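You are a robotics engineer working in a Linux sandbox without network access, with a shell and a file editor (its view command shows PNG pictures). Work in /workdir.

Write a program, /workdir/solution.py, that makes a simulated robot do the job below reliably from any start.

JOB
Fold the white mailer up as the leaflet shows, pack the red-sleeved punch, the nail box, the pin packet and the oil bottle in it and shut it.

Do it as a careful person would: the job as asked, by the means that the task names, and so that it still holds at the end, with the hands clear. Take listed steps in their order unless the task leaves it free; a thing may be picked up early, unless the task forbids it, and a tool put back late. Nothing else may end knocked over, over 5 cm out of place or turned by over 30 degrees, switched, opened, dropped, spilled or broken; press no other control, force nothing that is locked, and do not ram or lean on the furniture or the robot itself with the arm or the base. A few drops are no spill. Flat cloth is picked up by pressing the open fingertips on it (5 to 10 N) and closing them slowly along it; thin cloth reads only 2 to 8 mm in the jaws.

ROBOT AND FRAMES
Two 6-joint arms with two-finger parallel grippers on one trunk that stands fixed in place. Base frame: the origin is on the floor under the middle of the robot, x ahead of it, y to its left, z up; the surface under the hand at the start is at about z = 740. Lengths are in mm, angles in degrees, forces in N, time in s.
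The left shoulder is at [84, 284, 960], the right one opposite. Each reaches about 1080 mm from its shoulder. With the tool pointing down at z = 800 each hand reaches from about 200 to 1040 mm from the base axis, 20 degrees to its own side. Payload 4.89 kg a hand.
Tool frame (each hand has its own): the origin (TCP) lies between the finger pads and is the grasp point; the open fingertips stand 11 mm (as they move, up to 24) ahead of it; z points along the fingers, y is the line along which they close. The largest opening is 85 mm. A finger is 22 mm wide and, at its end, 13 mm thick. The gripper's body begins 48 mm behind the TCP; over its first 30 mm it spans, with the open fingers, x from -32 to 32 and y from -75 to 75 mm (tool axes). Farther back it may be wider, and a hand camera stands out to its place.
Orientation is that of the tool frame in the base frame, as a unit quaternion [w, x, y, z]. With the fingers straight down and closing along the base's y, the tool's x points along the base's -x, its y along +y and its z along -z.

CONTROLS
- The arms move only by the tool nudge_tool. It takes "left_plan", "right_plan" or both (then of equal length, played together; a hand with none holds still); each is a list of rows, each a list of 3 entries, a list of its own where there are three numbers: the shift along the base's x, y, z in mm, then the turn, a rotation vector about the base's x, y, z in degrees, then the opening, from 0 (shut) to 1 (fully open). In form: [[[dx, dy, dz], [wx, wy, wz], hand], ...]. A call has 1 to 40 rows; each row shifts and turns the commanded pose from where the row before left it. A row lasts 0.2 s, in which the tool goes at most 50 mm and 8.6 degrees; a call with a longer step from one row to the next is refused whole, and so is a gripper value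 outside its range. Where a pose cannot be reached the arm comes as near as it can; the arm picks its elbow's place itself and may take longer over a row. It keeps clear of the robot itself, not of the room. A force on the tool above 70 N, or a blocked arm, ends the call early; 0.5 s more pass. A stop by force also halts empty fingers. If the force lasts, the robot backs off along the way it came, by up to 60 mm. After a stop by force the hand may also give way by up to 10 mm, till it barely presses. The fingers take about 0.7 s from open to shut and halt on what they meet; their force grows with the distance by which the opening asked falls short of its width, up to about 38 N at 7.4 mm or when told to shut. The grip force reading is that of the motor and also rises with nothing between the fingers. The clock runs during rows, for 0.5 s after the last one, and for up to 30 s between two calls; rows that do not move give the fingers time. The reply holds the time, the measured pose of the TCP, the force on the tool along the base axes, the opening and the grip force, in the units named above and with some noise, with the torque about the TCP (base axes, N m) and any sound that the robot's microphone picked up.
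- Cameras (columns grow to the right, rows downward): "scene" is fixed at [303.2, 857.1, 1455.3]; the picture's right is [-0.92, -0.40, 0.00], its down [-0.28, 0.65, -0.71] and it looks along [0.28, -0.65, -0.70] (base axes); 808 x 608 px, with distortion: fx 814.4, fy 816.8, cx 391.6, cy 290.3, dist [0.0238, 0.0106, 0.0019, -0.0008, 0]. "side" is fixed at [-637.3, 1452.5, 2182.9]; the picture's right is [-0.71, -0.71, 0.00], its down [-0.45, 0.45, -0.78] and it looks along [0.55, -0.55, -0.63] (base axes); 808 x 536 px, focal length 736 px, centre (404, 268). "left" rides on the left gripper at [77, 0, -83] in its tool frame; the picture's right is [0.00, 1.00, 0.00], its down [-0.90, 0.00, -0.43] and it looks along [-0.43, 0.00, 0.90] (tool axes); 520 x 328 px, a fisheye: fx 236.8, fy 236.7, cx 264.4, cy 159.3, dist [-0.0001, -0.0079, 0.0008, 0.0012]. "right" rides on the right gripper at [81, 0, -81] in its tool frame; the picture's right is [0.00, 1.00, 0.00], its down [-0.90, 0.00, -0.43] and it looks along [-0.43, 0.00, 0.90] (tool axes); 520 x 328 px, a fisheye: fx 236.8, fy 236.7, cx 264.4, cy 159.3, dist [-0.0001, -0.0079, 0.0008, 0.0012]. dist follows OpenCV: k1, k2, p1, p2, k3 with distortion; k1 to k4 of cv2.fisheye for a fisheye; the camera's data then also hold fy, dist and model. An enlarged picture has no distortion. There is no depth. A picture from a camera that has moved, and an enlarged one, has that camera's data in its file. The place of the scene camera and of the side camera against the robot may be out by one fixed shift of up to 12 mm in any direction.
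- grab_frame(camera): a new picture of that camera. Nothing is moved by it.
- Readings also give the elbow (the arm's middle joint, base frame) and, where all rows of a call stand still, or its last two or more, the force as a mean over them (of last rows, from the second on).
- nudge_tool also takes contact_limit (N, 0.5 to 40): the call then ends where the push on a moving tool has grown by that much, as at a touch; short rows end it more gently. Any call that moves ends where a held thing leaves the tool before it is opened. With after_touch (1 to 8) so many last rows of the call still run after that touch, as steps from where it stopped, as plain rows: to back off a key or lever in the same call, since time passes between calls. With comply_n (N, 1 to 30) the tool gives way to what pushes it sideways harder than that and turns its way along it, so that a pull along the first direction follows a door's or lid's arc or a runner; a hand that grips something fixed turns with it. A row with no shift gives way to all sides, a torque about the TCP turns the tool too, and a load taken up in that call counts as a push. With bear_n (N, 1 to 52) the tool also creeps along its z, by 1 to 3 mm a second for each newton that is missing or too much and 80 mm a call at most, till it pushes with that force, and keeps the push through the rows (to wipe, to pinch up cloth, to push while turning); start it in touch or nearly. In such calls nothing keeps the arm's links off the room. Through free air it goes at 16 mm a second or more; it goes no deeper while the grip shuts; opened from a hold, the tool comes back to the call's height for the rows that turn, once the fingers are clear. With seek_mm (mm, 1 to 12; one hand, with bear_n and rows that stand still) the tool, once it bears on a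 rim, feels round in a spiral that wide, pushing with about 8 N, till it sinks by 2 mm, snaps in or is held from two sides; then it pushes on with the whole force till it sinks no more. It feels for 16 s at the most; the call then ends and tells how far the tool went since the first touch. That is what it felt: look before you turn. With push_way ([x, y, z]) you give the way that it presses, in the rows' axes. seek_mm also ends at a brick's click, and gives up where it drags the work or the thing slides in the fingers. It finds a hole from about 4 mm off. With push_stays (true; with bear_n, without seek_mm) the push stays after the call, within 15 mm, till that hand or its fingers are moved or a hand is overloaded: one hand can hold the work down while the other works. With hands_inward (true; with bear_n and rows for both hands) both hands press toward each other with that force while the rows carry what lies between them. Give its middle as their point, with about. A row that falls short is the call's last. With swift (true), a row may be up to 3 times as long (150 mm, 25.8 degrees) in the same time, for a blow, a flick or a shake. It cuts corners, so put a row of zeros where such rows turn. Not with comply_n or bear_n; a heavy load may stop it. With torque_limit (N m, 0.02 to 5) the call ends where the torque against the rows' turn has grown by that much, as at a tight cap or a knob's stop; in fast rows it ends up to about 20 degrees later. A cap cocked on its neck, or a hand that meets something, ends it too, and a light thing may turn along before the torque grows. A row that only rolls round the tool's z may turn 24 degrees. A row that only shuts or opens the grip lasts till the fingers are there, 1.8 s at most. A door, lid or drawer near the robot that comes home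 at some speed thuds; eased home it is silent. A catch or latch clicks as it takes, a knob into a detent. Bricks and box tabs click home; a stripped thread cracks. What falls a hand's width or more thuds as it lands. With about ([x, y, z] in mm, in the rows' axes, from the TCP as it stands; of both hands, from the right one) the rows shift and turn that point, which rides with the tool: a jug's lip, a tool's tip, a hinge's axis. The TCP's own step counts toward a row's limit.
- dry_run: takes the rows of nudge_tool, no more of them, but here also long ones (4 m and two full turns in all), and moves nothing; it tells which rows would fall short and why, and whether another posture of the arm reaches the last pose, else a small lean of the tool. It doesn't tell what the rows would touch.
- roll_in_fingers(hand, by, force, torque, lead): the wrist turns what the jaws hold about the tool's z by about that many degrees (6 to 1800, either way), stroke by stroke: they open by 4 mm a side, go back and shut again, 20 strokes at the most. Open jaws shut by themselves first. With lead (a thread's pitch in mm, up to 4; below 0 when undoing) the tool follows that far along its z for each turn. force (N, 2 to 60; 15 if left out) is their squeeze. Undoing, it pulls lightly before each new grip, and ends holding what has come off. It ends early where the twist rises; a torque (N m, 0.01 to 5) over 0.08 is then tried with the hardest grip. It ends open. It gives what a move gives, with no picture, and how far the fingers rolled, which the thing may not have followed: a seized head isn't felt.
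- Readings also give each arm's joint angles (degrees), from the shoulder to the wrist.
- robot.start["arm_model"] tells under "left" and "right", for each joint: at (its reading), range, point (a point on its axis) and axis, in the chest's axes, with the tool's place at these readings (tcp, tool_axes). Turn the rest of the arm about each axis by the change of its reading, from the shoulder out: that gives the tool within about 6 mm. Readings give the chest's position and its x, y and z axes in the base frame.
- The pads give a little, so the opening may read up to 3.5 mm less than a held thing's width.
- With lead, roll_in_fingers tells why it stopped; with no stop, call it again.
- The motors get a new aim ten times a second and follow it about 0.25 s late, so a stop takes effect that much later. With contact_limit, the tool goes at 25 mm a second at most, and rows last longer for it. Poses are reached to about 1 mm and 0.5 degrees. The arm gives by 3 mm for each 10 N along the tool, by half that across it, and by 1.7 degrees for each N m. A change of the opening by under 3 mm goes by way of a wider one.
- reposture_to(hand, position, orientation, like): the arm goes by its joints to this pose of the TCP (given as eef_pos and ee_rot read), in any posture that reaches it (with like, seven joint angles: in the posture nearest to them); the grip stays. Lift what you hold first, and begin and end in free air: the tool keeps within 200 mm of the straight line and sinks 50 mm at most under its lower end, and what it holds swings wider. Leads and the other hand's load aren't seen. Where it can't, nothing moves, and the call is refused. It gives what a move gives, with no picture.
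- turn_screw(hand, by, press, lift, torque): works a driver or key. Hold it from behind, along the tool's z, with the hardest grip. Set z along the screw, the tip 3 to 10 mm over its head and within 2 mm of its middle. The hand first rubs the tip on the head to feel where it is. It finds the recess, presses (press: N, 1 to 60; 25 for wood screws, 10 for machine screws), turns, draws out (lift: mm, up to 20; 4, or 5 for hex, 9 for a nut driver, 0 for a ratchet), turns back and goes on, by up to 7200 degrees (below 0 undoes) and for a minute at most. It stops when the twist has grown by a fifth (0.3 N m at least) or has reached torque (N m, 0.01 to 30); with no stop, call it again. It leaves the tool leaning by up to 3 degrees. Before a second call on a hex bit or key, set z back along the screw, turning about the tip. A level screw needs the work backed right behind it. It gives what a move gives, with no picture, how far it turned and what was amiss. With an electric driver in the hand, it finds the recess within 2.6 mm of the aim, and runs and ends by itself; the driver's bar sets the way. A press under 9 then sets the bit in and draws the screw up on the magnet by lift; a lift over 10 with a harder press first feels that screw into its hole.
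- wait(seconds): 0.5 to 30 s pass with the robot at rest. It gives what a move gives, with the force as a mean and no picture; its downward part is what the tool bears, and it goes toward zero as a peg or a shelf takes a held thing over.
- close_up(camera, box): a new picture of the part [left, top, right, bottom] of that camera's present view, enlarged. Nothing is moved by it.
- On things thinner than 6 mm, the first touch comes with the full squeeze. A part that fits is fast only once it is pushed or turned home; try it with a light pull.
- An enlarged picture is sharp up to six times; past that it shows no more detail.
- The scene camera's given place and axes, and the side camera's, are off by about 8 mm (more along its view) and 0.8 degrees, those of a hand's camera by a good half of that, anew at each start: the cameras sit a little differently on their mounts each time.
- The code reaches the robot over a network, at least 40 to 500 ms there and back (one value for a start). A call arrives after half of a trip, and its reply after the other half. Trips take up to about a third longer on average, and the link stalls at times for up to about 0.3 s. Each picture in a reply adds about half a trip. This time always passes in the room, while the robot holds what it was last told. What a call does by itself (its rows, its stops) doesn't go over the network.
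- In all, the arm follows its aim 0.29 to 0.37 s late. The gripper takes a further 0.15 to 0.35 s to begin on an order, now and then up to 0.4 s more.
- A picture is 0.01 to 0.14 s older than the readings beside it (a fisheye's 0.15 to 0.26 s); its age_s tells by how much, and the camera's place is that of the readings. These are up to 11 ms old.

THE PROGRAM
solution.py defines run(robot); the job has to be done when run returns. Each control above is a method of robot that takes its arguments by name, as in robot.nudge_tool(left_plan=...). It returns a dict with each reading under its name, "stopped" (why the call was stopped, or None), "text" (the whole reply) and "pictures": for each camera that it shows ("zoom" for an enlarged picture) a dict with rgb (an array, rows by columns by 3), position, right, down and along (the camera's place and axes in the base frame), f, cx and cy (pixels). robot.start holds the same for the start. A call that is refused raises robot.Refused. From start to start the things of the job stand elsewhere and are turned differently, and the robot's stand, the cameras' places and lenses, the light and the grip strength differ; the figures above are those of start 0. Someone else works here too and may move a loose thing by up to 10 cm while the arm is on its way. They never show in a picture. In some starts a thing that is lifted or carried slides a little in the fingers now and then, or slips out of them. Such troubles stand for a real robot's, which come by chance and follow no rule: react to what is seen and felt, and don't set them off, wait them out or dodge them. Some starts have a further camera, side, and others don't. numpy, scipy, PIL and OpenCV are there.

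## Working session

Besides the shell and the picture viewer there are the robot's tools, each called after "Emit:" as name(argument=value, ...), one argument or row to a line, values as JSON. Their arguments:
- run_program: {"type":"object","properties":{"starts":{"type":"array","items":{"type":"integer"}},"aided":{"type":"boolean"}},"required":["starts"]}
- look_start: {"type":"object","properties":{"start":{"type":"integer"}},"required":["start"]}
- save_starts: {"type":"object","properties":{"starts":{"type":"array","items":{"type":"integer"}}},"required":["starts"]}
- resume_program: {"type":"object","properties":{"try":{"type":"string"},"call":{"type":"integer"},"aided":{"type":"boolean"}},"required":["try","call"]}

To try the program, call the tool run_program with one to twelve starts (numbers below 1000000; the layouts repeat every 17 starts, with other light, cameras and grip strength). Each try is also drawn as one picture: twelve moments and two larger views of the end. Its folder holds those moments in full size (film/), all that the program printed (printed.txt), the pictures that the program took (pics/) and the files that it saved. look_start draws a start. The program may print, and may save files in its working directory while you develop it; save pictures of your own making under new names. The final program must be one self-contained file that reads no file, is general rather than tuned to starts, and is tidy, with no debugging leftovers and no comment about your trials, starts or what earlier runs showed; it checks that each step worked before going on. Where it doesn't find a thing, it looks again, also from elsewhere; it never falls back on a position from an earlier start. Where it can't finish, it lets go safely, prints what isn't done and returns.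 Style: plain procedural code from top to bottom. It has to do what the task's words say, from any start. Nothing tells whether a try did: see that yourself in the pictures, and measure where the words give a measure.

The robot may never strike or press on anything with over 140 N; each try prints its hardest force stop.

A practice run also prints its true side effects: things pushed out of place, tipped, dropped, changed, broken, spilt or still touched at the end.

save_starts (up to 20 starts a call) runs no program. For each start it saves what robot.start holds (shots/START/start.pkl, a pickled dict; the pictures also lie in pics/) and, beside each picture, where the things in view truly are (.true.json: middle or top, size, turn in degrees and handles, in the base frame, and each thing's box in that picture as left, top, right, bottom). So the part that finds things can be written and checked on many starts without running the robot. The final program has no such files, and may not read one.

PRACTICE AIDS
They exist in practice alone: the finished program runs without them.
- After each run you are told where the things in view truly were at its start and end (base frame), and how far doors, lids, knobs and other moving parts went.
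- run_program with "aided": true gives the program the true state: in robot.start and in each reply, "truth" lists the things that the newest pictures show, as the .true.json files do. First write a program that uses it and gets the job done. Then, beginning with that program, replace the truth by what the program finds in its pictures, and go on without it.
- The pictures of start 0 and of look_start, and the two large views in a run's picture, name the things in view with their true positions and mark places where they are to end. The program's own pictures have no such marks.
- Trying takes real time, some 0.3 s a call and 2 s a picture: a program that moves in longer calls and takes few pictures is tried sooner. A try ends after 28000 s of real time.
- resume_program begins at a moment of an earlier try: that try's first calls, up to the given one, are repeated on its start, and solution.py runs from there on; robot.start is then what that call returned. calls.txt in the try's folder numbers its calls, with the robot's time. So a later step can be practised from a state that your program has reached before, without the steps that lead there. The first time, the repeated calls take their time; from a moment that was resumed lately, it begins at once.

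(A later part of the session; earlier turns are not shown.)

```bash
cd /workdir; cat src/c_see.py src/d_look.py
```

```text
# ---------------------------------------------------------------- pictures

def prepare(hand, picture):
    """A hand camera's picture with its colours taken relative to the table's wood."""
    rgb = picture['rgb'].astype(np.float32) + 3
    warmth = np.log(rgb[..., 0] / rgb[..., 2])
    warm = (warmth > 0.3) & (warmth < 0.9) & (rgb[..., 0] > 50)
    if warm.sum() > 8000 or hand not in now.wood:
        now.wood[hand] = np.median(rgb[warm], 0)
    rgb /= now.wood[hand]
    r, g, b = np.moveaxis(np.log(cv2.GaussianBlur(rgb, (0, 0), 0.7)), -1, 0)
    cool, green = b - r, g - (r + b) / 2
    return SimpleNamespace(
        hand=hand, lens=picture, slip=np.zeros(6), tint=rgb[..., 2] - rgb[..., 0],
        wood=(abs(cool) < 0.17) & (abs(green) < 0.1) & (r > -0.9),
        card=(cool > 0.24) & (cool < 0.6) & (abs(green) < 0.09) & (b > -0.1),
        white=(cool > 0.24) & (cool < 0.6) & (abs(green) < 0.09) & (b > 0.4),
        red=(cool < -0.4) & (green < -0.35),
        yellow=(cool < -0.35) & (green > 0.12) & (r > -0.3),
        blue=(cool > 0.66) & (b > 0.1) & (green > -0.1),
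        green=(green > 0.2) & (cool > -0.1) & (cool < 0.8) & (g > -1.2))


def camera(view):
    """The camera's place and axes, corrected for how it sits on its mount."""
    lens = view.lens
    axes = np.stack([lens['right'], lens['down'], lens['along']], 1)
    error = now.mount[view.hand] + view.slip
    return lens['position'] + axes @ error[:3], axes @ spin(error[3:])


def bend(lens, angle):
    k, square = lens['dist'], angle * angle
    return angle * (1 + square * (k[0] + square * (k[1] + square * (k[2] + square * k[3]))))


def project(view, points):
    place, axes = camera(view)
    lens, d = view.lens, (points - place) @ axes
    r = np.hypot(d[..., 0], d[..., 1]) + 1e-9
    scale = bend(lens, np.minimum(np.arctan2(r, d[..., 2]), 1.5)) / r
    return d[..., :2] * scale[..., None] * (lens['f'], lens['fy']) + (lens['cx'], lens['cy'])


def back_project(view, pixels, z):
    """Where the rays through these pixels meet the level z."""
    place, axes = camera(view)
    lens = view.lens
    d = (pixels - (lens['cx'], lens['cy'])) / (lens['f'], lens['fy'])
    r = np.linalg.norm(d, axis=1, keepdims=True) + 1e-9
    angle = 2 * r - bend(lens, r)
    rays = np.hstack([d / r * np.sin(angle), np.cos(angle)]) @ axes.T
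    return place + rays * (z - place[2]) / np.minimum(rays[:, 2:], -0.05)


def lookup(image, pixels):
    """The image's values at the nearest pixels; zero outside it."""
    x, y = np.moveaxis(np.rint(pixels).astype(int), -1, 0)
    inside = (x >= 0) & (x < image.shape[1]) & (y >= 0) & (y < image.shape[0])
    return image[np.where(inside, y, 0), np.where(inside, x, 0)] * inside


# ---------------------------------------------------------------- the mailer's model

def cut_panels():
    """Each panel of the flat blank: its parent, a point on its crease, its way out and its outline."""
    def across(half):
        return half + [(-u, v) for u, v in half[::-1]]

    def along(half):
        return half + [(u, -v) for u, v in half[::-1]]

    corner = [(72 + 20 * cos(a), 268 + 20 * sin(a)) for a in range(0, 91, 30)]
    ear = [(104.8, 61), (158.8, 61), (158.8, 101), (135, 115.3), (104.8, 117.2)]
    wing = [(96.8, 122), (112, 126.3), (125.3, 137), (140.6, 156.8), (148, 170), (148, 209), (96.8, 227.5)]
    inner = [(175.9, 56), (233.4, 53), (233.4, 42), (235.4, 40), (235.4, 20), (233.4, 18)]
    panels = {
        'floor': (None, (0, 0), 0, across([(108.3, -59), (108.3, 59)])),
        'front': ('floor', (0, -59), -90, across([(5, -110), (10.5, -119.2), (104.8, -119.2), (104.8, -59)])),
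        'back': ('floor', (0, 59), 90, across([(104.8, 59), (104.8, 120)])),
        'lid': ('back', (0, 120), 90, across([(96.8, 120), (96.8, 235)])),
        'tuck': ('lid', (0, 235), 90, across([(92, 235)] + corner))}
    for s, name in ((1, 'right '), (-1, 'left ')):
        for part, parent, u, outline in (
                ('front ear', 'front', 104.8, [(u, -v) for u, v in ear]),
                ('back ear', 'back', 104.8, ear),
                ('wing', 'lid', 96.8, wing),
                ('outer', 'floor', 108.3, along([(108.3, 60.3), (169.1, 60.3)])),
                ('top', name + 'outer', 169.1, along([(169.1, 58), (175.9, 58)])),
                ('inner', name + 'top', 175.9, along(inner))):
            panels[name + part] = (parent, (s * u, 0), 90 - 90 * s, [(s * a, b) for a, b in outline])
    return panels


PANELS = cut_panels()


def rim(outline):
    """Points along an outline, on both faces of the card, with the outline's direction there."""
    points, ways = [], []
    for a, b in zip(np.array(outline, float), np.roll(outline, -1, 0)):
        count = int(np.ceil(np.linalg.norm(b - a) / 7))
        points += [a + (b - a) * i / count for i in range(count)]
        ways += [unit(b - a) * (i > 0) for i in range(count)]
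    return (np.vstack([np.c_[points, np.full(len(points), z)] for z in (0, CARD)]),
            np.vstack([np.c_[ways, np.zeros(len(ways))]] * 2))


RIMS = {name: rim(panel[3]) for name, panel in PANELS.items()}


def pose_mailer(box):
    """The rim points of the folded mailer in the base frame, and each crease's place, axis and panels."""
    frames, creases, points, ways, owners = {None: (box.axes, box.origin)}, {}, [], [], []
    for name, (parent, at, way, _) in PANELS.items():
        axes, origin = frames[parent]
        at, axis = vec(*at, CARD / 2), flat(way - 90)
        fold = turn(axis, box.folds.get(name, 0))
        frames[name] = axes @ fold, origin + axes @ (at - fold @ at)
        creases[name] = origin + axes @ at, axes @ axis, []
        above = name
        while above:
            creases[above][2].append(name)
            above = PANELS[above][0]
        points.append(RIMS[name][0] @ frames[name][0].T + frames[name][1])
        ways.append(RIMS[name][1] @ frames[name][0].T)
        owners += [name] * len(points[-1])
    return np.vstack(points), np.vstack(ways), np.array(owners), creases


def silhouette(view, points, owners, zoom=1):
    mask = np.zeros(np.multiply(view.wood.shape, zoom), np.uint8)
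    pixels = np.rint(((project(view, points) + 0.5) * zoom - 0.5) * 16).astype(np.int32)
    for name in PANELS:
        for face in np.split(pixels[owners == name], 2):
            cv2.fillPoly(mask, [face], 1, shift=4)
    return cv2.morphologyEx(mask, cv2.MORPH_CLOSE, np.ones((4 * zoom + 1,) * 2, np.uint8))


def outline_in(view, points, ways, owners):
    """The rim points on the mailer's outline in this view: their numbers, pixels, outward normals,
    and how far the outline shifts outward for each mm that they move."""
    mask = silhouette(view, points, owners, 3)
    pixels = project(view, points)
    along = project(view, points + ways) - pixels
    normals = unit(along[:, ::-1] * (1, -1) + 1e-9)
    ahead, behind = (lookup(mask, (pixels + d * normals) * 3 + 1) for d in (0.8, -0.8))
    normals *= np.where(ahead, -1, 1)[:, None]
    keep = np.flatnonzero((ahead != behind) & (np.linalg.norm(along, axis=1) > 0.1))
    pixels, normals = pixels[keep], normals[keep]
    gains = np.stack([((project(view, points[keep] + e) - pixels) * normals).sum(1) for e in np.eye(3)], 1)
    return keep, pixels, normals, gains


def edge_offsets(view, pixels, normals, span):
    """How far along each normal the card gives way to wood, and whether it does so within the span."""
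    steps = np.arange(-span - 3, span + 3.1, 0.5)
    line = (pixels[:, None] + steps[:, None] * normals[:, None]).astype(np.float32)
    tint = cv2.remap(view.tint, line[..., 0], line[..., 1], cv2.INTER_LINEAR)
    drop = cv2.GaussianBlur(tint[:, :-4] - tint[:, 4:], (7, 1), 1.2)[:, 3:-3]
    valid = lookup(view.card, line[:, 1:-11]) & lookup(view.wood, line[:, 11:-1])
    best = np.argmax(drop[:, 1:-1] * valid * np.exp(-(steps[6:-6] / span) ** 2 / 4), 1)
    before, at, after = (drop[np.arange(len(best)), best + i] for i in range(3))
    offsets = steps[6:-6][best] + np.clip((before - after) / np.minimum(before - 2 * at + after, -1e-6) / 4, -0.5, 0.5)
    return offsets, valid[np.arange(len(best)), best] & (at > 0.08)


def search_mailer(views, box, reach, swing, step):
    """Move the model to where, within this reach and swing, its outline best parts card from wood."""
    points, ways, owners, _ = pose_mailer(box)
    shifts = grid(np.arange(-reach, reach + 1, step), np.arange(-reach, reach + 1, step), [0])
    yaws = np.arange(-swing, swing + 0.1, step / 3)
    scores = np.zeros((len(yaws), len(shifts)))
    for view in views:
        keep, _, _, gains = outline_in(view, points, ways, owners)
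        few = slice(None, None, len(keep) // 70 + 1)
        edge, out = points[keep[few]] - box.origin, unit(gains[few] * (1, 1, 0)) * step
        for i, yaw in enumerate(yaws):
            inner, outer = (project(view, (edge + d) @ turn(UP, yaw).T + box.origin + shifts[:, None])
                            for d in (-out, out))
            card, wood = lookup(view.card, inner), lookup(view.wood, outer)
            scores[i] += (card & wood).sum(1) - lookup(view.wood, inner).sum(1)
    i, j = np.unravel_index(scores.argmax(), scores.shape)
    box.origin, box.axes = box.origin + shifts[j], turn(UP, yaws[i]) @ box.axes


def search_folds(views, box, names):
    """Turn each of these creases in turn to where the model covers the most white and the least wood."""
    worths = [view.white * 1.2 - view.wood * 0.8 - 0.2 for view in views]
    expected = {name: box.folds.get(name, 0) for name in names}
    for name in names * min(2, len(names)):
        scores = {}
        for box.folds[name] in [expected[name]] + list(range(0, 100, 8)):
            points, _, owners, _ = pose_mailer(box)
            scores[box.folds[name]] = sum((silhouette(view, points, owners) * worth).sum() for view, worth in
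                                          zip(views, worths)) - abs(box.folds[name] - expected[name])
        box.folds[name] = max(scores, key=scores.get)


def fit_mailer(views, box, loose, rise=0.5, learn=False):
    """Fit the model's pose and its loose creases (name: how unsure) to its outline in the views.

    rise tells how far its floor may be off the table. With learn, the cameras' mounts are fitted too.
    Returns the share of the outline that is seen where it should be, and how unsure the pose stays.
    """
    first, count = dict(box.folds), 6 + len(loose)
    mount = [3, 3, 3, 0.005, 0.005, 0.005]
    unsure = np.concatenate([[50, 50, rise, rise / 130, rise / 130, 0.5], np.radians(list(loose.values())),
                             np.multiply(mount * 2, 1 if learn else 1e-4)]
                            + [np.multiply(mount, 0.25 if now.calibrated or learn else 1)] * len(views))
    for span in (10, 8, 6, 4, 3, 2, 2, 2):
        points, ways, owners, creases = pose_mailer(box)
        state = np.concatenate([[0, 0, box.origin[2] - TABLE, -box.axes[1, 2], box.axes[0, 2], 0],
                                [np.radians(box.folds.get(n, 0) - first.get(n, 0)) for n in loose]]
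                               + [now.mount[hand] * learn for hand in HANDS] + [view.slip for view in views])
        matrix, pull, hits, shown = np.diag(unsure ** -2.0), -state / unsure ** 2, 0, 1
        for k, view in enumerate(views):
            keep, pixels, normals, gains = outline_in(view, points, ways, owners)
            if not len(keep):
                continue
            offsets, found = edge_offsets(view, pixels, normals, span)
            at, (place, axes) = points[keep], camera(view)
            slopes = np.zeros((len(keep), len(unsure)))
            slopes[:, :6] = np.c_[gains, np.cross(at - box.origin, gains)]
            for j, name in enumerate(loose):
                pivot, axis, moved = creases[name]
                slopes[:, 6 + j] = np.cross(at - pivot, gains) @ axis * np.isin(owners[keep], moved)
            for block in (HANDS.index(view.hand), 2 + k):
                slopes[:, count + 6 * block:][:, :6] = -np.c_[gains @ axes, np.cross(at - place, gains) @ axes]
            weights = found / (1 + (offsets / (span / 4)) ** 2) / (span / 2.5) ** 2
            matrix += slopes.T @ (slopes * weights[:, None])
            pull += slopes.T @ (offsets * weights)
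            hits += (found & (abs(offsets) < 1.2)).sum()
            shown += (lookup(view.wood, pixels + 3 * normals) | lookup(view.wood, pixels - 3 * normals)).sum()
        change = np.linalg.solve(matrix, pull)
        box.origin, box.axes = box.origin + change[:3], spin(change[3:6]) @ box.axes
        for name, angle in zip(loose, np.degrees(change[6:count])):
            box.folds[name] = box.folds.get(name, 0) + angle
        for held, part in zip([now.mount[hand] for hand in HANDS] + [view.slip for view in views],
                              change[count:].reshape(-1, 6)):
            held += part
    spread = np.sqrt(np.diag(np.linalg.inv(matrix)))
    return hits / shown, max(spread[0], spread[1], spread[5] * 100)


# ---------------------------------------------------------------- the things to pack

THINGS = {
    'punch': ('red', (60, 32, 32)),
    'nail box': ('yellow', (70, 42, 22)),
    'pin packet': ('blue', (55, 36, 18)),
    'oil bottle': ('white', (50, 31, 18))}


def blobs(mask, least):
    """The outlines of a mask's patches."""
    mask = cv2.morphologyEx(mask.astype(np.uint8), cv2.MORPH_CLOSE, np.ones((3, 3), np.uint8))
    outlines = cv2.findContours(mask, cv2.RETR_EXTERNAL, cv2.CHAIN_APPROX_NONE)[0]
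    return [outline[:, 0].astype(float) for outline in outlines if len(outline) >= least]


def match_block(view, outline, size, level, rounded):
    """Fit a block of this size, lying on any face at this level, to an outline in the picture."""
    ways, yaws, best = np.arange(0, 180, 7.5), np.arange(180.0), None
    rays = np.stack([cos(ways), sin(ways)])
    for order in ((0, 1, 2), (0, 2, 1), (1, 2, 0))[:1 if rounded else 3]:
        length, width, height = (size[i] for i in order)
        points = back_project(view, outline, TABLE + level + height / 2)
        low, high = (points[:, :2] @ rays).min(0), (points[:, :2] @ rays).max(0)
        sight = points.mean(0) - camera(view)[0]
        ends, sides = length * abs(cos(ways - yaws[:, None])), width * abs(sin(ways - yaws[:, None]))
        slant = abs(sight[:2] @ rays / sight[2]) * height
        misses = high - low - ends - (np.hypot(sides, slant) if rounded else sides + slant)
        misfits = np.hypot(misses.std(1), 0.4 * misses.mean(1)) + 1.5 * (height > size[2])
        if best is None or misfits.min() < best.misfit:
            centre = vec(*np.linalg.lstsq(rays.T, (low + high) / 2, rcond=None)[0], points[0, 2])
            best = SimpleNamespace(centre=centre, way=flat(yaws[misfits.argmin()]), misfit=misfits.min(),
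                                   size=(length, width, height), distance=np.linalg.norm(sight))
    return best


def spot_thing(name, views, near=None):
    """The best match for a thing on the table in these views, or None. Its way points to the shaft or the nozzle."""
    colour, size = THINGS[name]
    found = []
    for view in views:
        mask, nozzles = getattr(view, colour), None
        if name == 'oil bottle':
            points, _, owners, _ = pose_mailer(now.box)
            mask = mask & (cv2.dilate(silhouette(view, points, owners), np.ones((5, 5), np.uint8)) == 0)
            nozzles = [back_project(view, outline, TABLE + 9).mean(0) for outline in blobs(view.green, 3)]
        for outline in blobs(mask, 16):
            thing = match_block(view, outline, size, 6 * (name == 'punch'), name == 'punch')
            if name == 'punch':
                ends = [lookup(view.wood, project(view, thing.centre + np.outer(s * np.arange(45, 95, 3), thing.way)))
                        for s in (1, -1)]
                thing.way *= 1 if ends[0].sum() < ends[1].sum() else -1
            if nozzles is not None:
                own = [n - thing.centre for n in nozzles if np.linalg.norm(n - thing.centre) < 48]
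                if not own:
                    continue
                thing.way *= 1 if own[0] @ thing.way > 0 else -1
            if thing.misfit < 6 and (near is None or np.linalg.norm(thing.centre - near) < 160):
                found.append(thing)
    for thing in found:
        thing.witnesses = sum(np.linalg.norm(other.centre - thing.centre) < 9 for other in found)
    return min((thing for thing in found if near is not None or thing.witnesses > 1), default=None,
               key=lambda thing: thing.misfit + thing.distance / 150 - thing.witnesses)


# ---------------------------------------------------------------- looking
# A station is the place of the TCP and the roll of the upright tool.

STATIONS = ({'left': (500, 200, 1120, 0), 'right': (500, -200, 1120, 0)},
            {'left': (450, 480, 1100, 0), 'right': (680, -150, 1100, 0)},
            {'left': (640, 300, 1130, 0), 'right': (470, -420, 1100, 0)})


def go_to(stations):
    move({hand: over(hand, (within_reach(hand, vec(*place), rolled(roll)), rolled(roll), FULL, 1), 300) + [stay(3)]
          for hand, (*place, roll) in stations.items()})


def snap(hand):
    return prepare(hand, now.robot.grab_frame(camera=hand)['pictures'][hand])


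def look(stations):
    go_to(stations)
    return [snap(hand) for hand in stations]


def beside_mailer(roll=0):
    x, y, _ = now.origin + (45 * now.axes[:, 1] if angle_of('back') < 15 else 0) - (40 * cos(roll), 0, 0)
    return {'left': (x, y + 190, 1045, -roll), 'right': (x, y - 190, 1045, roll)}


def find_blank():
    for stations in STATIONS:
        views = look(stations)
        now.box = SimpleNamespace(origin=vec(640, 0, TABLE), axes=np.eye(3), folds={})
        search_mailer(views[1:], now.box, 300, 180, 15)
        search_mailer(views, now.box, 18, 6, 6)
        if fit_mailer(views, now.box, {}, rise=6)[0] > 0.4:
            now.origin, now.axes = now.box.origin, now.box.axes
            return
    raise Trouble('the mailer was not found')


def calibrate():
    """Learn how the hand cameras sit on their mounts from the flat blank, seen with the tools rolled three ways."""
    box = now.box
    for _ in range(5):
        x, y, _ = now.origin + 45 * now.axes[:, 1]
        views = [view for roll, z in ((-80, 1060), (80, 1060), (0, 1130))
                 for view in look({'left': (x, y + 140, z, roll), 'right': (x, y - 140, z, roll)})]
        box.origin, box.axes = now.origin, now.axes
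        search_mailer(views[-2:], box, 120, 24, 12)
        search_mailer(views[-2:], box, 12, 4, 4)
        share, _ = fit_mailer(views, box, {'back': 1, 'lid': 1, 'tuck': 1}, rise=4, learn=True)
        now.origin, now.axes = box.origin, box.axes
        if share > 0.85:
            now.calibrated = True
            return views
    raise Trouble('the blank was not seen clearly')


def look_at_mailer(worked=()):
    """Fit the mailer's model to new pictures. The creases just worked on may stand at any angle."""
    box = now.box
    box.origin, box.axes = now.origin, now.axes
    for roll, reach, swing, step in ((0, 12, 4, 4), (70, 42, 12, 6), (0, 135, 36, 9)):
        views = look(beside_mailer(roll))
        search_mailer(views, box, reach, swing, step)
        search_folds(views, box, list(worked))
        share, unsure = fit_mailer(views, box, {name: 8 if name in worked else 2 for name in list(PANELS)[1:]})
        if share > 0.7 and unsure < 1.5:
            set_frame(box.origin, heading(box.axes[:, 0]))
            return views
    raise Trouble('the mailer was not seen clearly')


def find_thing(name, views):
    """Find a thing in these views, or else in more of them."""
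    for stations in STATIONS + STATIONS[:1]:
        thing = spot_thing(name, views)
        if thing:
            return thing
        views = views + look(stations)
    raise Trouble(f'the {name} was not found')
```

```bash
cd /workdir; cat src/e_fold.py src/f_pack.py src/g_shut.py
```

```text
# ---------------------------------------------------------------- folding the tray
# Card springs back, so each crease is bent well past its place and held there for a while.

def named(part):
    return ('right ' if now.side > 0 else 'left ') + part


def angle_of(name):
    return now.box.folds.get(name, 0)


def on_wall(angle, radius, face=-CARD / 2):
    """How far out from its crease and how high a point on a wall's outer face is."""
    return radius * cos(angle) - face * sin(angle), CARD / 2 + radius * sin(angle) + face * cos(angle)


def at_slots(height, opening=26, rows=1, u=101):
    return at((u, 0, height), leaning(45, (-1, 0, 0), (1, 0, 0)), opening, x=-11, rows=rows)


def pinch_slots(hand):
    """Let the fingertips' corners drop into the two slots of one side and grip the card between them."""
    move({hand: over(hand, at_slots(24, 48, u=103), 160)})
    press_at(hand, at_slots(7, 48, u=103), 5)
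    sweep = [shifted(hand, -6 * now.side * now.axes[:, 0], 4), shifted(hand, 0, 4)]
    bear(hand, 5, sweep + [stay(8, 26), stay(4)])
    check_hold(hand, 33, 41, 'the slots')


def under_front(angle):
    axes, (out, z) = leaning(35, (0, -1, 0)), on_wall(angle, 60)
    overlap = axes[:, 2] if angle < 55 else vec(0, cos(angle), -sin(angle))
    return at(vec(85, -59 - out, z) + 10 * overlap, axes, x=-11)


def under_lid(angle, away=0):
    point = vec(72, 59 + 195 * cos(angle) + 8 * sin(angle), 195 * sin(angle) - 14 * cos(angle))
    return at(point + away * flat(22), leaning(48, flat(22), UP), x=11)


def start_walls():
    """Lift the blank, put the other hand's fingers under a wall, lay the blank down and raise that wall."""
    holder, folder = work_on(1)
    axes = leaning(35, (0, -1, 0))
    pinch_slots(holder)
    if angle_of('front') < 15:
        move({holder: [at_slots(45, rows=4)]})
        move({folder: over(folder, at((85, -150, 25), axes, x=-11), 160) + [under_front(24)]})
        move({holder: [at_slots(3, rows=8), stay(1)]})
        bear(holder, 15)
        move({folder: [under_front(a) for a in range(28, 73, 4)] + [stay(2)] + [under_front(a) for a in range(64, 23, -8)]
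              + [at((85, -135, 35), axes, x=-11), at((100, -130, 110), leaning(15, (0, -1, 0)), x=-11)]})
        now.box.folds['front'] = 31
    if angle_of('back') < 15:
        move({holder: [at_slots(55, rows=5)]})
        move({folder: [at((230, -100, 130), UPRIGHT, x=-11), at((200, 250, 130), leaning(48, flat(22), UP), x=11),
                       under_lid(10, 60), under_lid(10)]})
        move({holder: [at_slots(3, rows=8), stay(1)]})
        bear(holder, 15)
        move({folder: [under_lid(a) for a in range(14, 83, 4)] + [stay(3)] + [under_lid(a) for a in range(70, 25, -6)]
              + [under_lid(25, 70), under_lid(25, 110), at((260, 130, 170), leaning(20, flat(22), UP))]})
        now.box.folds['back'] = 31
    let_go(holder, 48, 60)


def stand_back_wall(folder):
    def on_lid(angle, radius, lean=0):
        out, z = on_wall(angle, radius)
        return at((70, 59 + out, z), leaning(lean, flat(22), (-1, 0, 0)), y=-8)

    def on_back(angle, radius, u=-30):
        out, z = on_wall(angle, radius)
        return at((u, 59 + out, z), leaning(25, (0, 1, 0), (-1, 0, 0)), y=8)

    low = min(25, angle_of('back') - 5)
    move({folder: over(folder, under_lid(low, 110), 200) + [under_lid(low, 70), under_lid(low)]
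          + [under_lid(a) for a in range(25, 91, 5)]
          + [on_lid(a, 195, 1.2 * max(0, 130 - a)) for a in range(95, 136, 5)]})
    move({folder: [on_back(133, 190, 60), on_back(131, 60), on_back(140, 50), on_back(147, 50), stay(30),
                   on_back(131, 60), on_back(125, 190, 60)] + [on_lid(a, 200) for a in range(120, 89, -10)]
          + [on_lid(70, 220), on_lid(80, 290), at((70, 90, 315), pointing((-1, 0, 0)))]}, step=25)
    now.box.folds['back'] = 85


def stand_front_wall(folder):
    def on_front(angle):
        out, z = on_wall(angle, 60 if angle < 90 else 48)
        return at((-70, -59 - out, z - 12 * (angle < 90)), UPRIGHT, x=-11)

    move({folder: [at((0, -140, 300), UPRIGHT, x=-11), at((-70, -140, 20), UPRIGHT, x=-11)]
          + [on_front(a) for a in range(25, 151, 5)] + [stay(34)] + [on_front(a) for a in range(143, 59, -10)]
          + [at((0, -100, 150), UPRIGHT, x=-11)]})
    now.box.folds['front'] = 84


def stand_walls():
    """Hold the blank down by its left panel and bend the back and the front wall until they stay up."""
    holder, folder = work_on(1)
    axes = leaning(12, (-1, 0, 0))
    move({holder: over(holder, at((-205, 0, 24), axes, FULL, x=11), 190)})
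    press_at(holder, at((-205, 0, 7), axes, FULL, x=11), 30)
    if angle_of('back') < 70:
        stand_back_wall(folder)
    if angle_of('front') < 70:
        stand_front_wall(folder)
    let_go(holder, FULL)


def at_front_wall(z, opening=0, out=0, rows=1):
    """The fingers astride the front wall, which leans out by this angle."""
    lean = turn((1, 0, 0), out)
    return at(vec(-50, -59, 0) + lean @ (0, 0, z), lean @ leaning(8, (-1, 0, 0)), opening, x=11, rows=rows)


def hold_front_wall(hand, out):
    move({hand: over(hand, at_front_wall(80, 40, 4), 160)})
    feel_along(hand, [at_front_wall(45, 40, 4)])
    move({hand: [at_front_wall(30, 40, 4), at_front_wall(10, 14, out, 4), at_front_wall(7, 0, out, 4), stay(1)]})
    bear(hand, 20)
    check_hold(hand, 1.5, 6, 'the front wall')


def fold_ears(side):
    """Sweep the two ears of one side round with the shut fingers."""
    def behind_front_ear(angle, z=24):
        radius, corner = 45 if angle <= 90 else 38, 11 * np.clip((90 - angle) / 10, -1, 1) + 8 * (80 < angle < 100)
        return at((117.8 + radius * cos(angle) + 1.5 * sin(angle), -59 + radius * sin(angle) - 1.5 * cos(angle) - corner, z),
                  UPRIGHT)

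    def behind_back_ear(angle):
        radius, corner = 46 if angle <= 90 else 38, 11 * np.clip((90 - angle) / 10, -1, 1) + 8 * (80 < angle < 100)
        facing = min(angle + 15, 90)
        point = vec(104.8, 61.5, 24) + radius * flat(-angle) + 1.5 * flat(90 - angle)
        return at(point + 13 * flat(90 - facing) - corner * flat(-facing), leaning(30 - facing / 9, flat(-facing)))

    holder, folder = work_on(side)
    hold_front_wall(holder, 0)
    move({folder: over(folder, behind_front_ear(-20, 90), 160) + [behind_front_ear(a) for a in range(-20, 141, 10)]
          + [behind_front_ear(148), stay(25)] + [behind_front_ear(a) for a in range(140, 59, -20)]
          + [behind_front_ear(50, 110)]})
    now.box.folds[named('front ear')] = 72
    outward = leaning(30, (1, 0, 0))
    move({folder: [at((215, 0, 110), leaning(20, (1, 0, 0))), at((215, 95, 60), outward), at((155, 95, 24), outward)]
          + [behind_back_ear(a) for a in range(0, 151, 10)] + [stay(25)] + [behind_back_ear(a) for a in range(140, 59, -20)]
          + [at((175, 15, 40), leaning(20, (0, -1, 0))), at((200, 0, 130), UPRIGHT)]})
    now.box.folds[named('back ear')] = 72
    let_go(holder, 30)


def raise_side(side):
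    """Tip the tray up, put the fingers under the side panel, set the tray down and bend the outer wall up.

    The front wall is held leaning out: that lifts its ear, which would else jam against the rising wall.
    """
    def under(u, z, lean=55, rows=1):
        return at((u, -15, z), leaning(lean, (1, 0, 0), (-1, 0, 1)), x=11, rows=rows)

    def on_arc(angle):
        out, z = on_wall(angle, 78)
        return under(108.3 + out, z, np.interp(angle, (60, 90), (55, 40)))

    holder, folder = work_on(side)
    hold_front_wall(holder, 10)
    place, axes, _ = now.aim[holder]
    place = place + 5 * UP
    move({holder: [(place + 24 * UP, turn(now.axes[:, 1], -7 * side) @ axes, None, 5)],
          folder: over(folder, under(255, 50), 130) + [under(255, 22, rows=3)]})
    move({folder: [under(210, 22, rows=2)]})
    move({holder: [(place, axes, None, 6), stay(1)]})
    bear(holder, 20)
    move({folder: [under(202, 48, rows=5), under(185, 50, rows=4)] + [on_arc(a) for a in range(42, 87, 4)]
          + [stay(5), under(160, 75, 40), under(240, 85, 30), at((245, -15, 110), pointing((-1, -1, 0)))]})
    now.box.folds[named('outer')] = 43
    let_go(holder, 34)


def hold_left_wall(hand):
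    def at_wall(v, z, opening=0, rows=1):
        return at((-105, v, z), leaning(10, (0, -1, 0)), opening, rows=rows)

    move({hand: over(hand, at_wall(-15, 85, 34), 160)})
    feel_along(hand, [at_wall(-8, 50, 34)])
    move({hand: [at_wall(0, 20, 34, 2), at_wall(0, 20, rows=4), stay(2)]})
    check_hold(hand, 7, 13, 'the left wall')
    bear(hand, 20)


def hold_back_ear(hand):
    """Grip the far side's back ear and tip it down, which draws the back wall upright."""
    def at_ear(u, v, z, lean, opening=0, rows=1):
        return at((u, v, z), leaning(lean, (0, -1, 0)), opening, rows=rows)

    move({hand: over(hand, at_ear(-112, 15, 90, 10, 36), 160)})
    feel_along(hand, [at_ear(-112, 30, 30, 8, 36)])
    move({hand: [at_ear(-105.5, 30, 27, 8, rows=6), stay(3)]})
    check_hold(hand, 1.5, 6, 'the back ear')
    move({hand: [at_ear(-105.5, 25, 20, 18, rows=4)]})
    bear(hand, 14)


def roll_side(side):
    """Roll the inner wall over the ears, squeeze it against the outer wall and press its tabs home."""
    def pushing(u, z, opening=0, rows=1):
        return at((u, 0, z), UPRIGHT, opening, y=opening / 2 + 13, rows=rows)

    def astride(inner, outer, z, rows=1):
        return at(((inner + outer) / 2, 0, z), UPRIGHT, outer - inner, rows=rows)

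    holder, folder = work_on(side)
    (hold_left_wall if side > 0 else hold_back_ear)(holder)
    now.clicks = 0
    move({folder: over(folder, pushing(240, 50), 200)
          + [pushing(205, 50), pushing(190, 66, rows=2), pushing(160, 80, rows=4), pushing(130, 92, rows=3), pushing(110, 96, rows=3)]
          + [pushing(105 - (33 + a / 12) * sin(a) + 3 * cos(a), 64 + 33 * cos(a) + 2 * sin(a), min(38, a))
             for a in range(0, 91, 10)] + [stay(2)]})
    move({folder: [astride(100 - 47 * sin(a), 113, 62 - 47 * cos(a)) for a in range(75, 24, -5)]
          + [astride(82, 112, 17), stay(2)]})
    move({folder: [astride(90, 110, 20.5, 4), astride(96, 110, 22.5, 4), astride(100, 110, 24, 4),
                   astride(105, 105, 24, 5), stay(2)]})
    move({folder: [astride(105, 105, 20, 2), astride(90, 120, 20, 3), astride(90, 120, 85, 2),
                   at((103, 0, 85), UPRIGHT, rows=3), at((103, 0, 70), UPRIGHT, rows=2), stay(1)]})
    for newtons in (10, 20):
        bear(folder, newtons)
    let_go(folder, 0, 60)
    now.box.folds.update({named(part): 89 for part in ('outer', 'top', 'inner', 'front ear', 'back ear')}, back=88)
    let_go(holder, 34)


def carry_tray(place):
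    """Take the tray by its front wall to another place, just clear of the table."""
    holder, other = work_on(1)
    park(other)
    hold_front_wall(holder, 5)
    move({holder: [at_front_wall(19, 0, 8, 3)]})
    set_frame(place, -90)
    move({holder: [at_front_wall(19, 0, 8, 3), at_front_wall(7, 0, 5, 3), stay(1)]}, step=15, swing=3)
    let_go(holder, 34)


# ---------------------------------------------------------------- picking and packing

SPOTS = {'punch': (0, -24), 'nail box': (-32, 21), 'pin packet': (26, 26), 'oil bottle': (39, 21)}


def grip_point(name, thing):
    """Where the fingertips go: on the punch at the inner end of its sleeve, on the others at the middle."""
    x, y, _ = thing.centre + 17 * (name == 'punch') * thing.way
    return vec(x, y, TABLE + (15 if name == 'punch' else 8))


def best_grip(hand, name, lean, field):
    thing = now.things[name]
    poses = [tip_at(grip_point(name, thing), leaning(lean, s * thing.way), thing.size[1] + 24) for s in (1, -1)]
    costs = [pose_cost(hand, field, *pose[:3]) + abs(posture(hand, *pose[:2])[1]) / 100 for pose in poses]
    return poses[np.argmin(costs)][1], min(costs)


def pick(hand, name, lean):
    """Look at a thing from just above it and grip it. Tells whether its way points to the camera's side."""
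    for _ in range(4):
        before = now.things[name]
        axes = best_grip(hand, name, lean, obstacles(without=name))[0]
        hover = tip_at(grip_point(name, before) + 130 * UP, pointing(axes[:, 0]), FULL)
        move({hand: over(hand, hover, 320) + [stay(3)]})
        thing = now.things[name] = spot_thing(name, [snap(hand)], before.centre) or find_thing(name, [])
        if np.linalg.norm(thing.centre - before.centre) < 20 and abs(thing.way @ before.way) > cos(15):
            break
    else:
        raise Trouble(f'the {name} was not seen clearly')
    forward = np.sign(thing.way @ axes[:, 0])
    point, axes, across = grip_point(name, thing), leaning(lean, forward * thing.way), thing.size[1]
    move({hand: [tip_at(point + (thing.size[2] + 12) * UP, axes, across + 24, 3)]})
    feel_along(hand, [tip_at(point, axes, across + 24)], 8)
    move({hand: [tip_at(point, axes, across - 2, 3), stay(3, 0), stay(1)]})
    check_hold(hand, across - 7, across + 4, f'the {name}')
    return forward


def carry_thing(hand, name, goal):
    """Carry what is held to a pose, at that pose's height and by the freest of a few ways."""
    (start, _, _), (end, axes, _, _), field = now.aim[hand], goal, obstacles(without=name)
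    lift = [shifted(hand, 15 * UP, 2), (vec(*start[:2], end[2]), None, 0, 2)]
    ways = [lift + [(vec(x, y, end[2]), turned, 0, 1), (end, axes, 0, 1)]
            for x in (start[0], end[0], 480, 560) for y in (start[1], end[1]) for turned in (None, axes)]

    def cost(way):
        poses = interpolate(hand, way, 35, 8)
        return path_cost(pose_cost(hand, field, *map(np.array, zip(*poses)))) + len(poses) / 20

    move({hand: min(ways, key=cost)}, step=35)


def set_down(hand, way, opening):
    """Lower what is held along a way until it touches, and open the fingers there."""
    move({hand: [(place, axes, 0, rows) for place, axes, _, rows in way]}, contact_limit=6)
    now.held.clear()
    move({hand: [shifted(hand, UP), stay(4, opening), shifted(hand, 30 * UP, 3)]})


def shift_thing(name, centre, way):
    pick('left', name, 0)
    thing, field = now.things[name], obstacles(without=name)
    point, across = vec(*centre[:2], TABLE + 8), thing.size[1]
    axes = min((pointing(way), pointing(-way)), key=lambda axes: abs(posture('left', point, axes)[1])
               + 100 * pose_cost('left', field, *tip_at(point, axes, across + 24)[:3]))
    carry_thing('left', name, tip_at(point + 40 * UP, axes, across))
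    move({'left': [tip_at(point + 12 * UP, axes, across)[:2] + (0, 2)]})
    set_down('left', [tip_at(point, axes, across)], across + 16)
    thing.centre, thing.way = vec(*centre[:2], thing.centre[2]), way


def in_tray(name, forward, z, du=0, rows=1):
    """The pose that holds a thing at this height over its place in the tray."""
    work_on(1)
    axes = pointing((1, 0, 0)) if name == 'punch' else leaning(18, (0, -1, 0))
    off_middle = -10 * forward * (name in ('punch', 'oil bottle')) * unit(axes[:, 0] * (1, 1, 0))
    return at(vec(*SPOTS[name], z) + (du, 0, 0) + off_middle, axes, now.things[name].size[1])[:2] + (0, rows)


def put_in(hand, name, forward):
    """Lower a thing into the tray. The pin packet is slid along to make room for the bottle."""
    slide = [in_tray(name, forward, 12.5, -40)] if name == 'pin packet' else []
    move({hand: [in_tray(name, forward, 100, 250 if hand == 'right' else -250), in_tray(name, forward, 100)]}, step=35)
    set_down(hand, [in_tray(name, forward, 18 if name == 'punch' else 12.5)] + slide, now.things[name].size[1] + 7)
    if name == 'punch':
        move({hand: [at((-10 * forward, v, z), leaning(lean, (0, -1, 0), (1, 0, 0)), rows=rows) for v, z, lean, rows in
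                     ((-24, 60, 0, 1), (-15, 60, 12, 3), (22, 55, 25, 2), (22, 18, 25, 3), (-4, 17, 12, 8),
                      (-4, 17, 12, 2), (5, 18, 15, 2), (0, 130, 15, 2))]})
    else:
        move({hand: [shifted(hand, 90 * UP, 2)]})
    move({hand: [at((190 if hand == 'right' else -190, -40, 180), now.axes.T @ now.aim[hand][1], 40)]})


def is_in_tray(name, views):
    """Whether the thing's colour, for the white bottle that of its nozzle, shows between the tray's walls."""
    points = grid(np.arange(-98, 99, 2), np.arange(-56, 57, 2), [15]) @ now.axes.T + now.origin
    colour, least = ('green', 5) if name == 'oil bottle' else (THINGS[name][0], 80)
    return max(lookup(getattr(view, colour), project(view, points)).sum() for view in views) >= least


def pack(name):
    hand = 'right' if name == 'punch' else 'left'
    for _ in range(5):
        try:
            forward = pick(hand, name, 0 if name == 'punch' else 18)
            carry_thing(hand, name, in_tray(name, forward, 100, 250 if hand == 'right' else -250))
            put_in(hand, name, forward)
        except Trouble as trouble:
            print(f'Packing the {name}: {trouble}')
            withdraw()
        if is_in_tray(name, look_at_mailer()):
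            del now.things[name]
            return
    raise Trouble(f'the {name} could not be packed')


# ---------------------------------------------------------------- shutting the lid
# Here the lid's lean is counted from the upright toward the front wall.

def lid_way(lean):
    return vec(0, -sin(lean), cos(lean))


def on_lid(lean, reach):
    return vec(0, 61, 62.5) + reach * lid_way(lean)


def on_tuck(lean, bent, reach, u, face=0):
    return on_lid(lean, 115) + reach * lid_way(lean + bent) + face * lid_way(lean + bent + 90) + (u, 0, 0)


def fold_wings():
    """Grip both wings from above, turn them in and lower the lid until they are between the side walls."""
    def at_wing(side, lean, bent, opening=0, away=0, rows=1):
        work_on(side)
        outward = vec(cos(bent), 0, 0) + sin(bent) * lid_way(lean + 90)
        axes = pointing(outward, -lid_way(lean) * cos(12) - outward * sin(12))
        return at(on_lid(lean, 76) + (96.8, 0, 0) + 26 * outward - away * axes[:, 2], axes, opening, rows=rows)

    def both(*poses):
        move({hand: [at_wing(side, *pose) for pose in poses] for hand, side in zip(HANDS, (-1, 1))})

    lean = angle_of('back') + angle_of('lid') - 88
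    bent = {side: angle_of(name) for side, name in ((-1, 'left wing'), (1, 'right wing'))}
    sides = dict(zip(HANDS, (-1, 1)))
    move({hand: over(hand, at_wing(side, lean, bent[side], 36, 60), 240)
          + [at_wing(side, lean, bent[side], 36, rows=3), at_wing(side, lean, bent[side], rows=4), stay(2)]
          for hand, side in sides.items()})
    for hand in HANDS:
        check_hold(hand, 1.5, 6, 'its wing')
    both(*[(0, a) for a in range(6, 97, 6) if a > min(bent.values())])
    both(*[(a, 95 if a < 40 else 92) for a in range(4, 57, 4)], (56, 92, 0, 0, 10))
    now.held.clear()
    both((56, 90, 24, 0, 3), (50, 90, 24, 70, 3), (20, 60, 24, 110))
    now.box.folds.update({'lid': 34, 'left wing': 86, 'right wing': 86})
    for hand, side in sides.items():
        work_on(side)
        move({hand: [at((210, -50, 250), UPRIGHT, 24)]})


def back_up(hand):
    """Stand the open fingers behind the back wall, so that the light box cannot slide away."""
    z = unit((0.3, -0.72, -1))
    axes = pointing(np.cross(np.cross(z, (0, -1, 0)), z), z)
    move({hand: [at((-270, -20, 200), UPRIGHT, 76)]
          + [at(point, axes, 76, x=11, rows=rows) for point, rows in
             (((-240, 110, 120), 1), ((15, 100, 80), 1), ((15, 80, 42), 3), ((15, 62.5, 42), 4))] + [stay(1)]})


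def crease_tuck(hand, lean):
    """Grip the tuck from the side and bend it in."""
    def at_tuck(lean, bent, opening=0, away=0, rows=1):
        way = lid_way(lean + bent)
        axes = pointing(way, vec(-cos(22), 0, 0) + sin(22) * way)
        return at(on_tuck(lean, bent, 46, 74) - away * axes[:, 2], axes, opening, rows=rows)

    aside = leaning(50, (1, 0.7, 0), (0, -1, 0))
    move({hand: [at((230, 20, 230), aside, 76), at_tuck(lean, 0, 76, 60), at_tuck(lean, 0, 76, rows=3),
                 at_tuck(lean, 0, rows=7), stay(2)]})
    check_hold(hand, 1.5, 6, 'the tuck')
    move({hand: [at_tuck(35 + a / 10, a) for a in range(5, 71, 5)]
          + [at_tuck(43.5, 85, rows=4), at_tuck(44.7, 97, rows=4), stay(3), at_tuck(38, 50, rows=8)]})
    now.held.clear()
    move({hand: [at_tuck(38, 50, 24, rows=3), at_tuck(38, 50, 24, 60, 2), at((200, -50, 220), aside, 46)]})
    now.box.folds['tuck'] = 50


def shut_lid():
    """Crease the tuck, steer it behind the front wall with one finger and press the lid down."""
    def finger(point, lean=20, opening=46, which=1, rows=1):
        axes = leaning(lean, (0, -1, 0), (1, 0, 0))
        return at(point, axes, opening, y=which * opening / 2 * np.sign(-axes[1, 1]), rows=rows)

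    def behind_tuck(bent, above=0, rows=1):
        return finger(on_tuck(33 + 0.22 * (bent - 45), bent, 38, 35, -1.5) + above * UP, rows=rows)

    fence, folder = work_on(-1)
    back_up(fence)
    if angle_of('tuck') < 30:
        crease_tuck(folder, angle_of('lid') + angle_of('back') - 86.5)
    move({folder: [finger((150, -70, 195)), behind_tuck(45, 25), behind_tuck(45, rows=3)]
          + [behind_tuck(a) for a in range(50, 116, 5)]
          + [stay(1), finger((35, -47, 82), rows=6), finger((35, -49, 70), rows=5), stay(1)]})
    resync(fence)
    move({folder: [finger((35, -6, 85), 0, 72, -1, 6), stay(1)],
          fence: [shifted(fence, now.axes @ (0, 25, 10), 3), shifted(fence, now.axes @ (100, 40, 100), 3)]})
    move({folder: [finger((35, -6, 66), 0, 72, -1, 8), stay(1)]})
    bear(folder, 5)
    move({folder: [shifted(folder, 15 * UP, 5), shifted(folder, 100 * UP, 2)], fence: [at((-220, 20, 200), UPRIGHT, 76)]})
    now.box.folds.update(back=91, lid=87, tuck=92)
```

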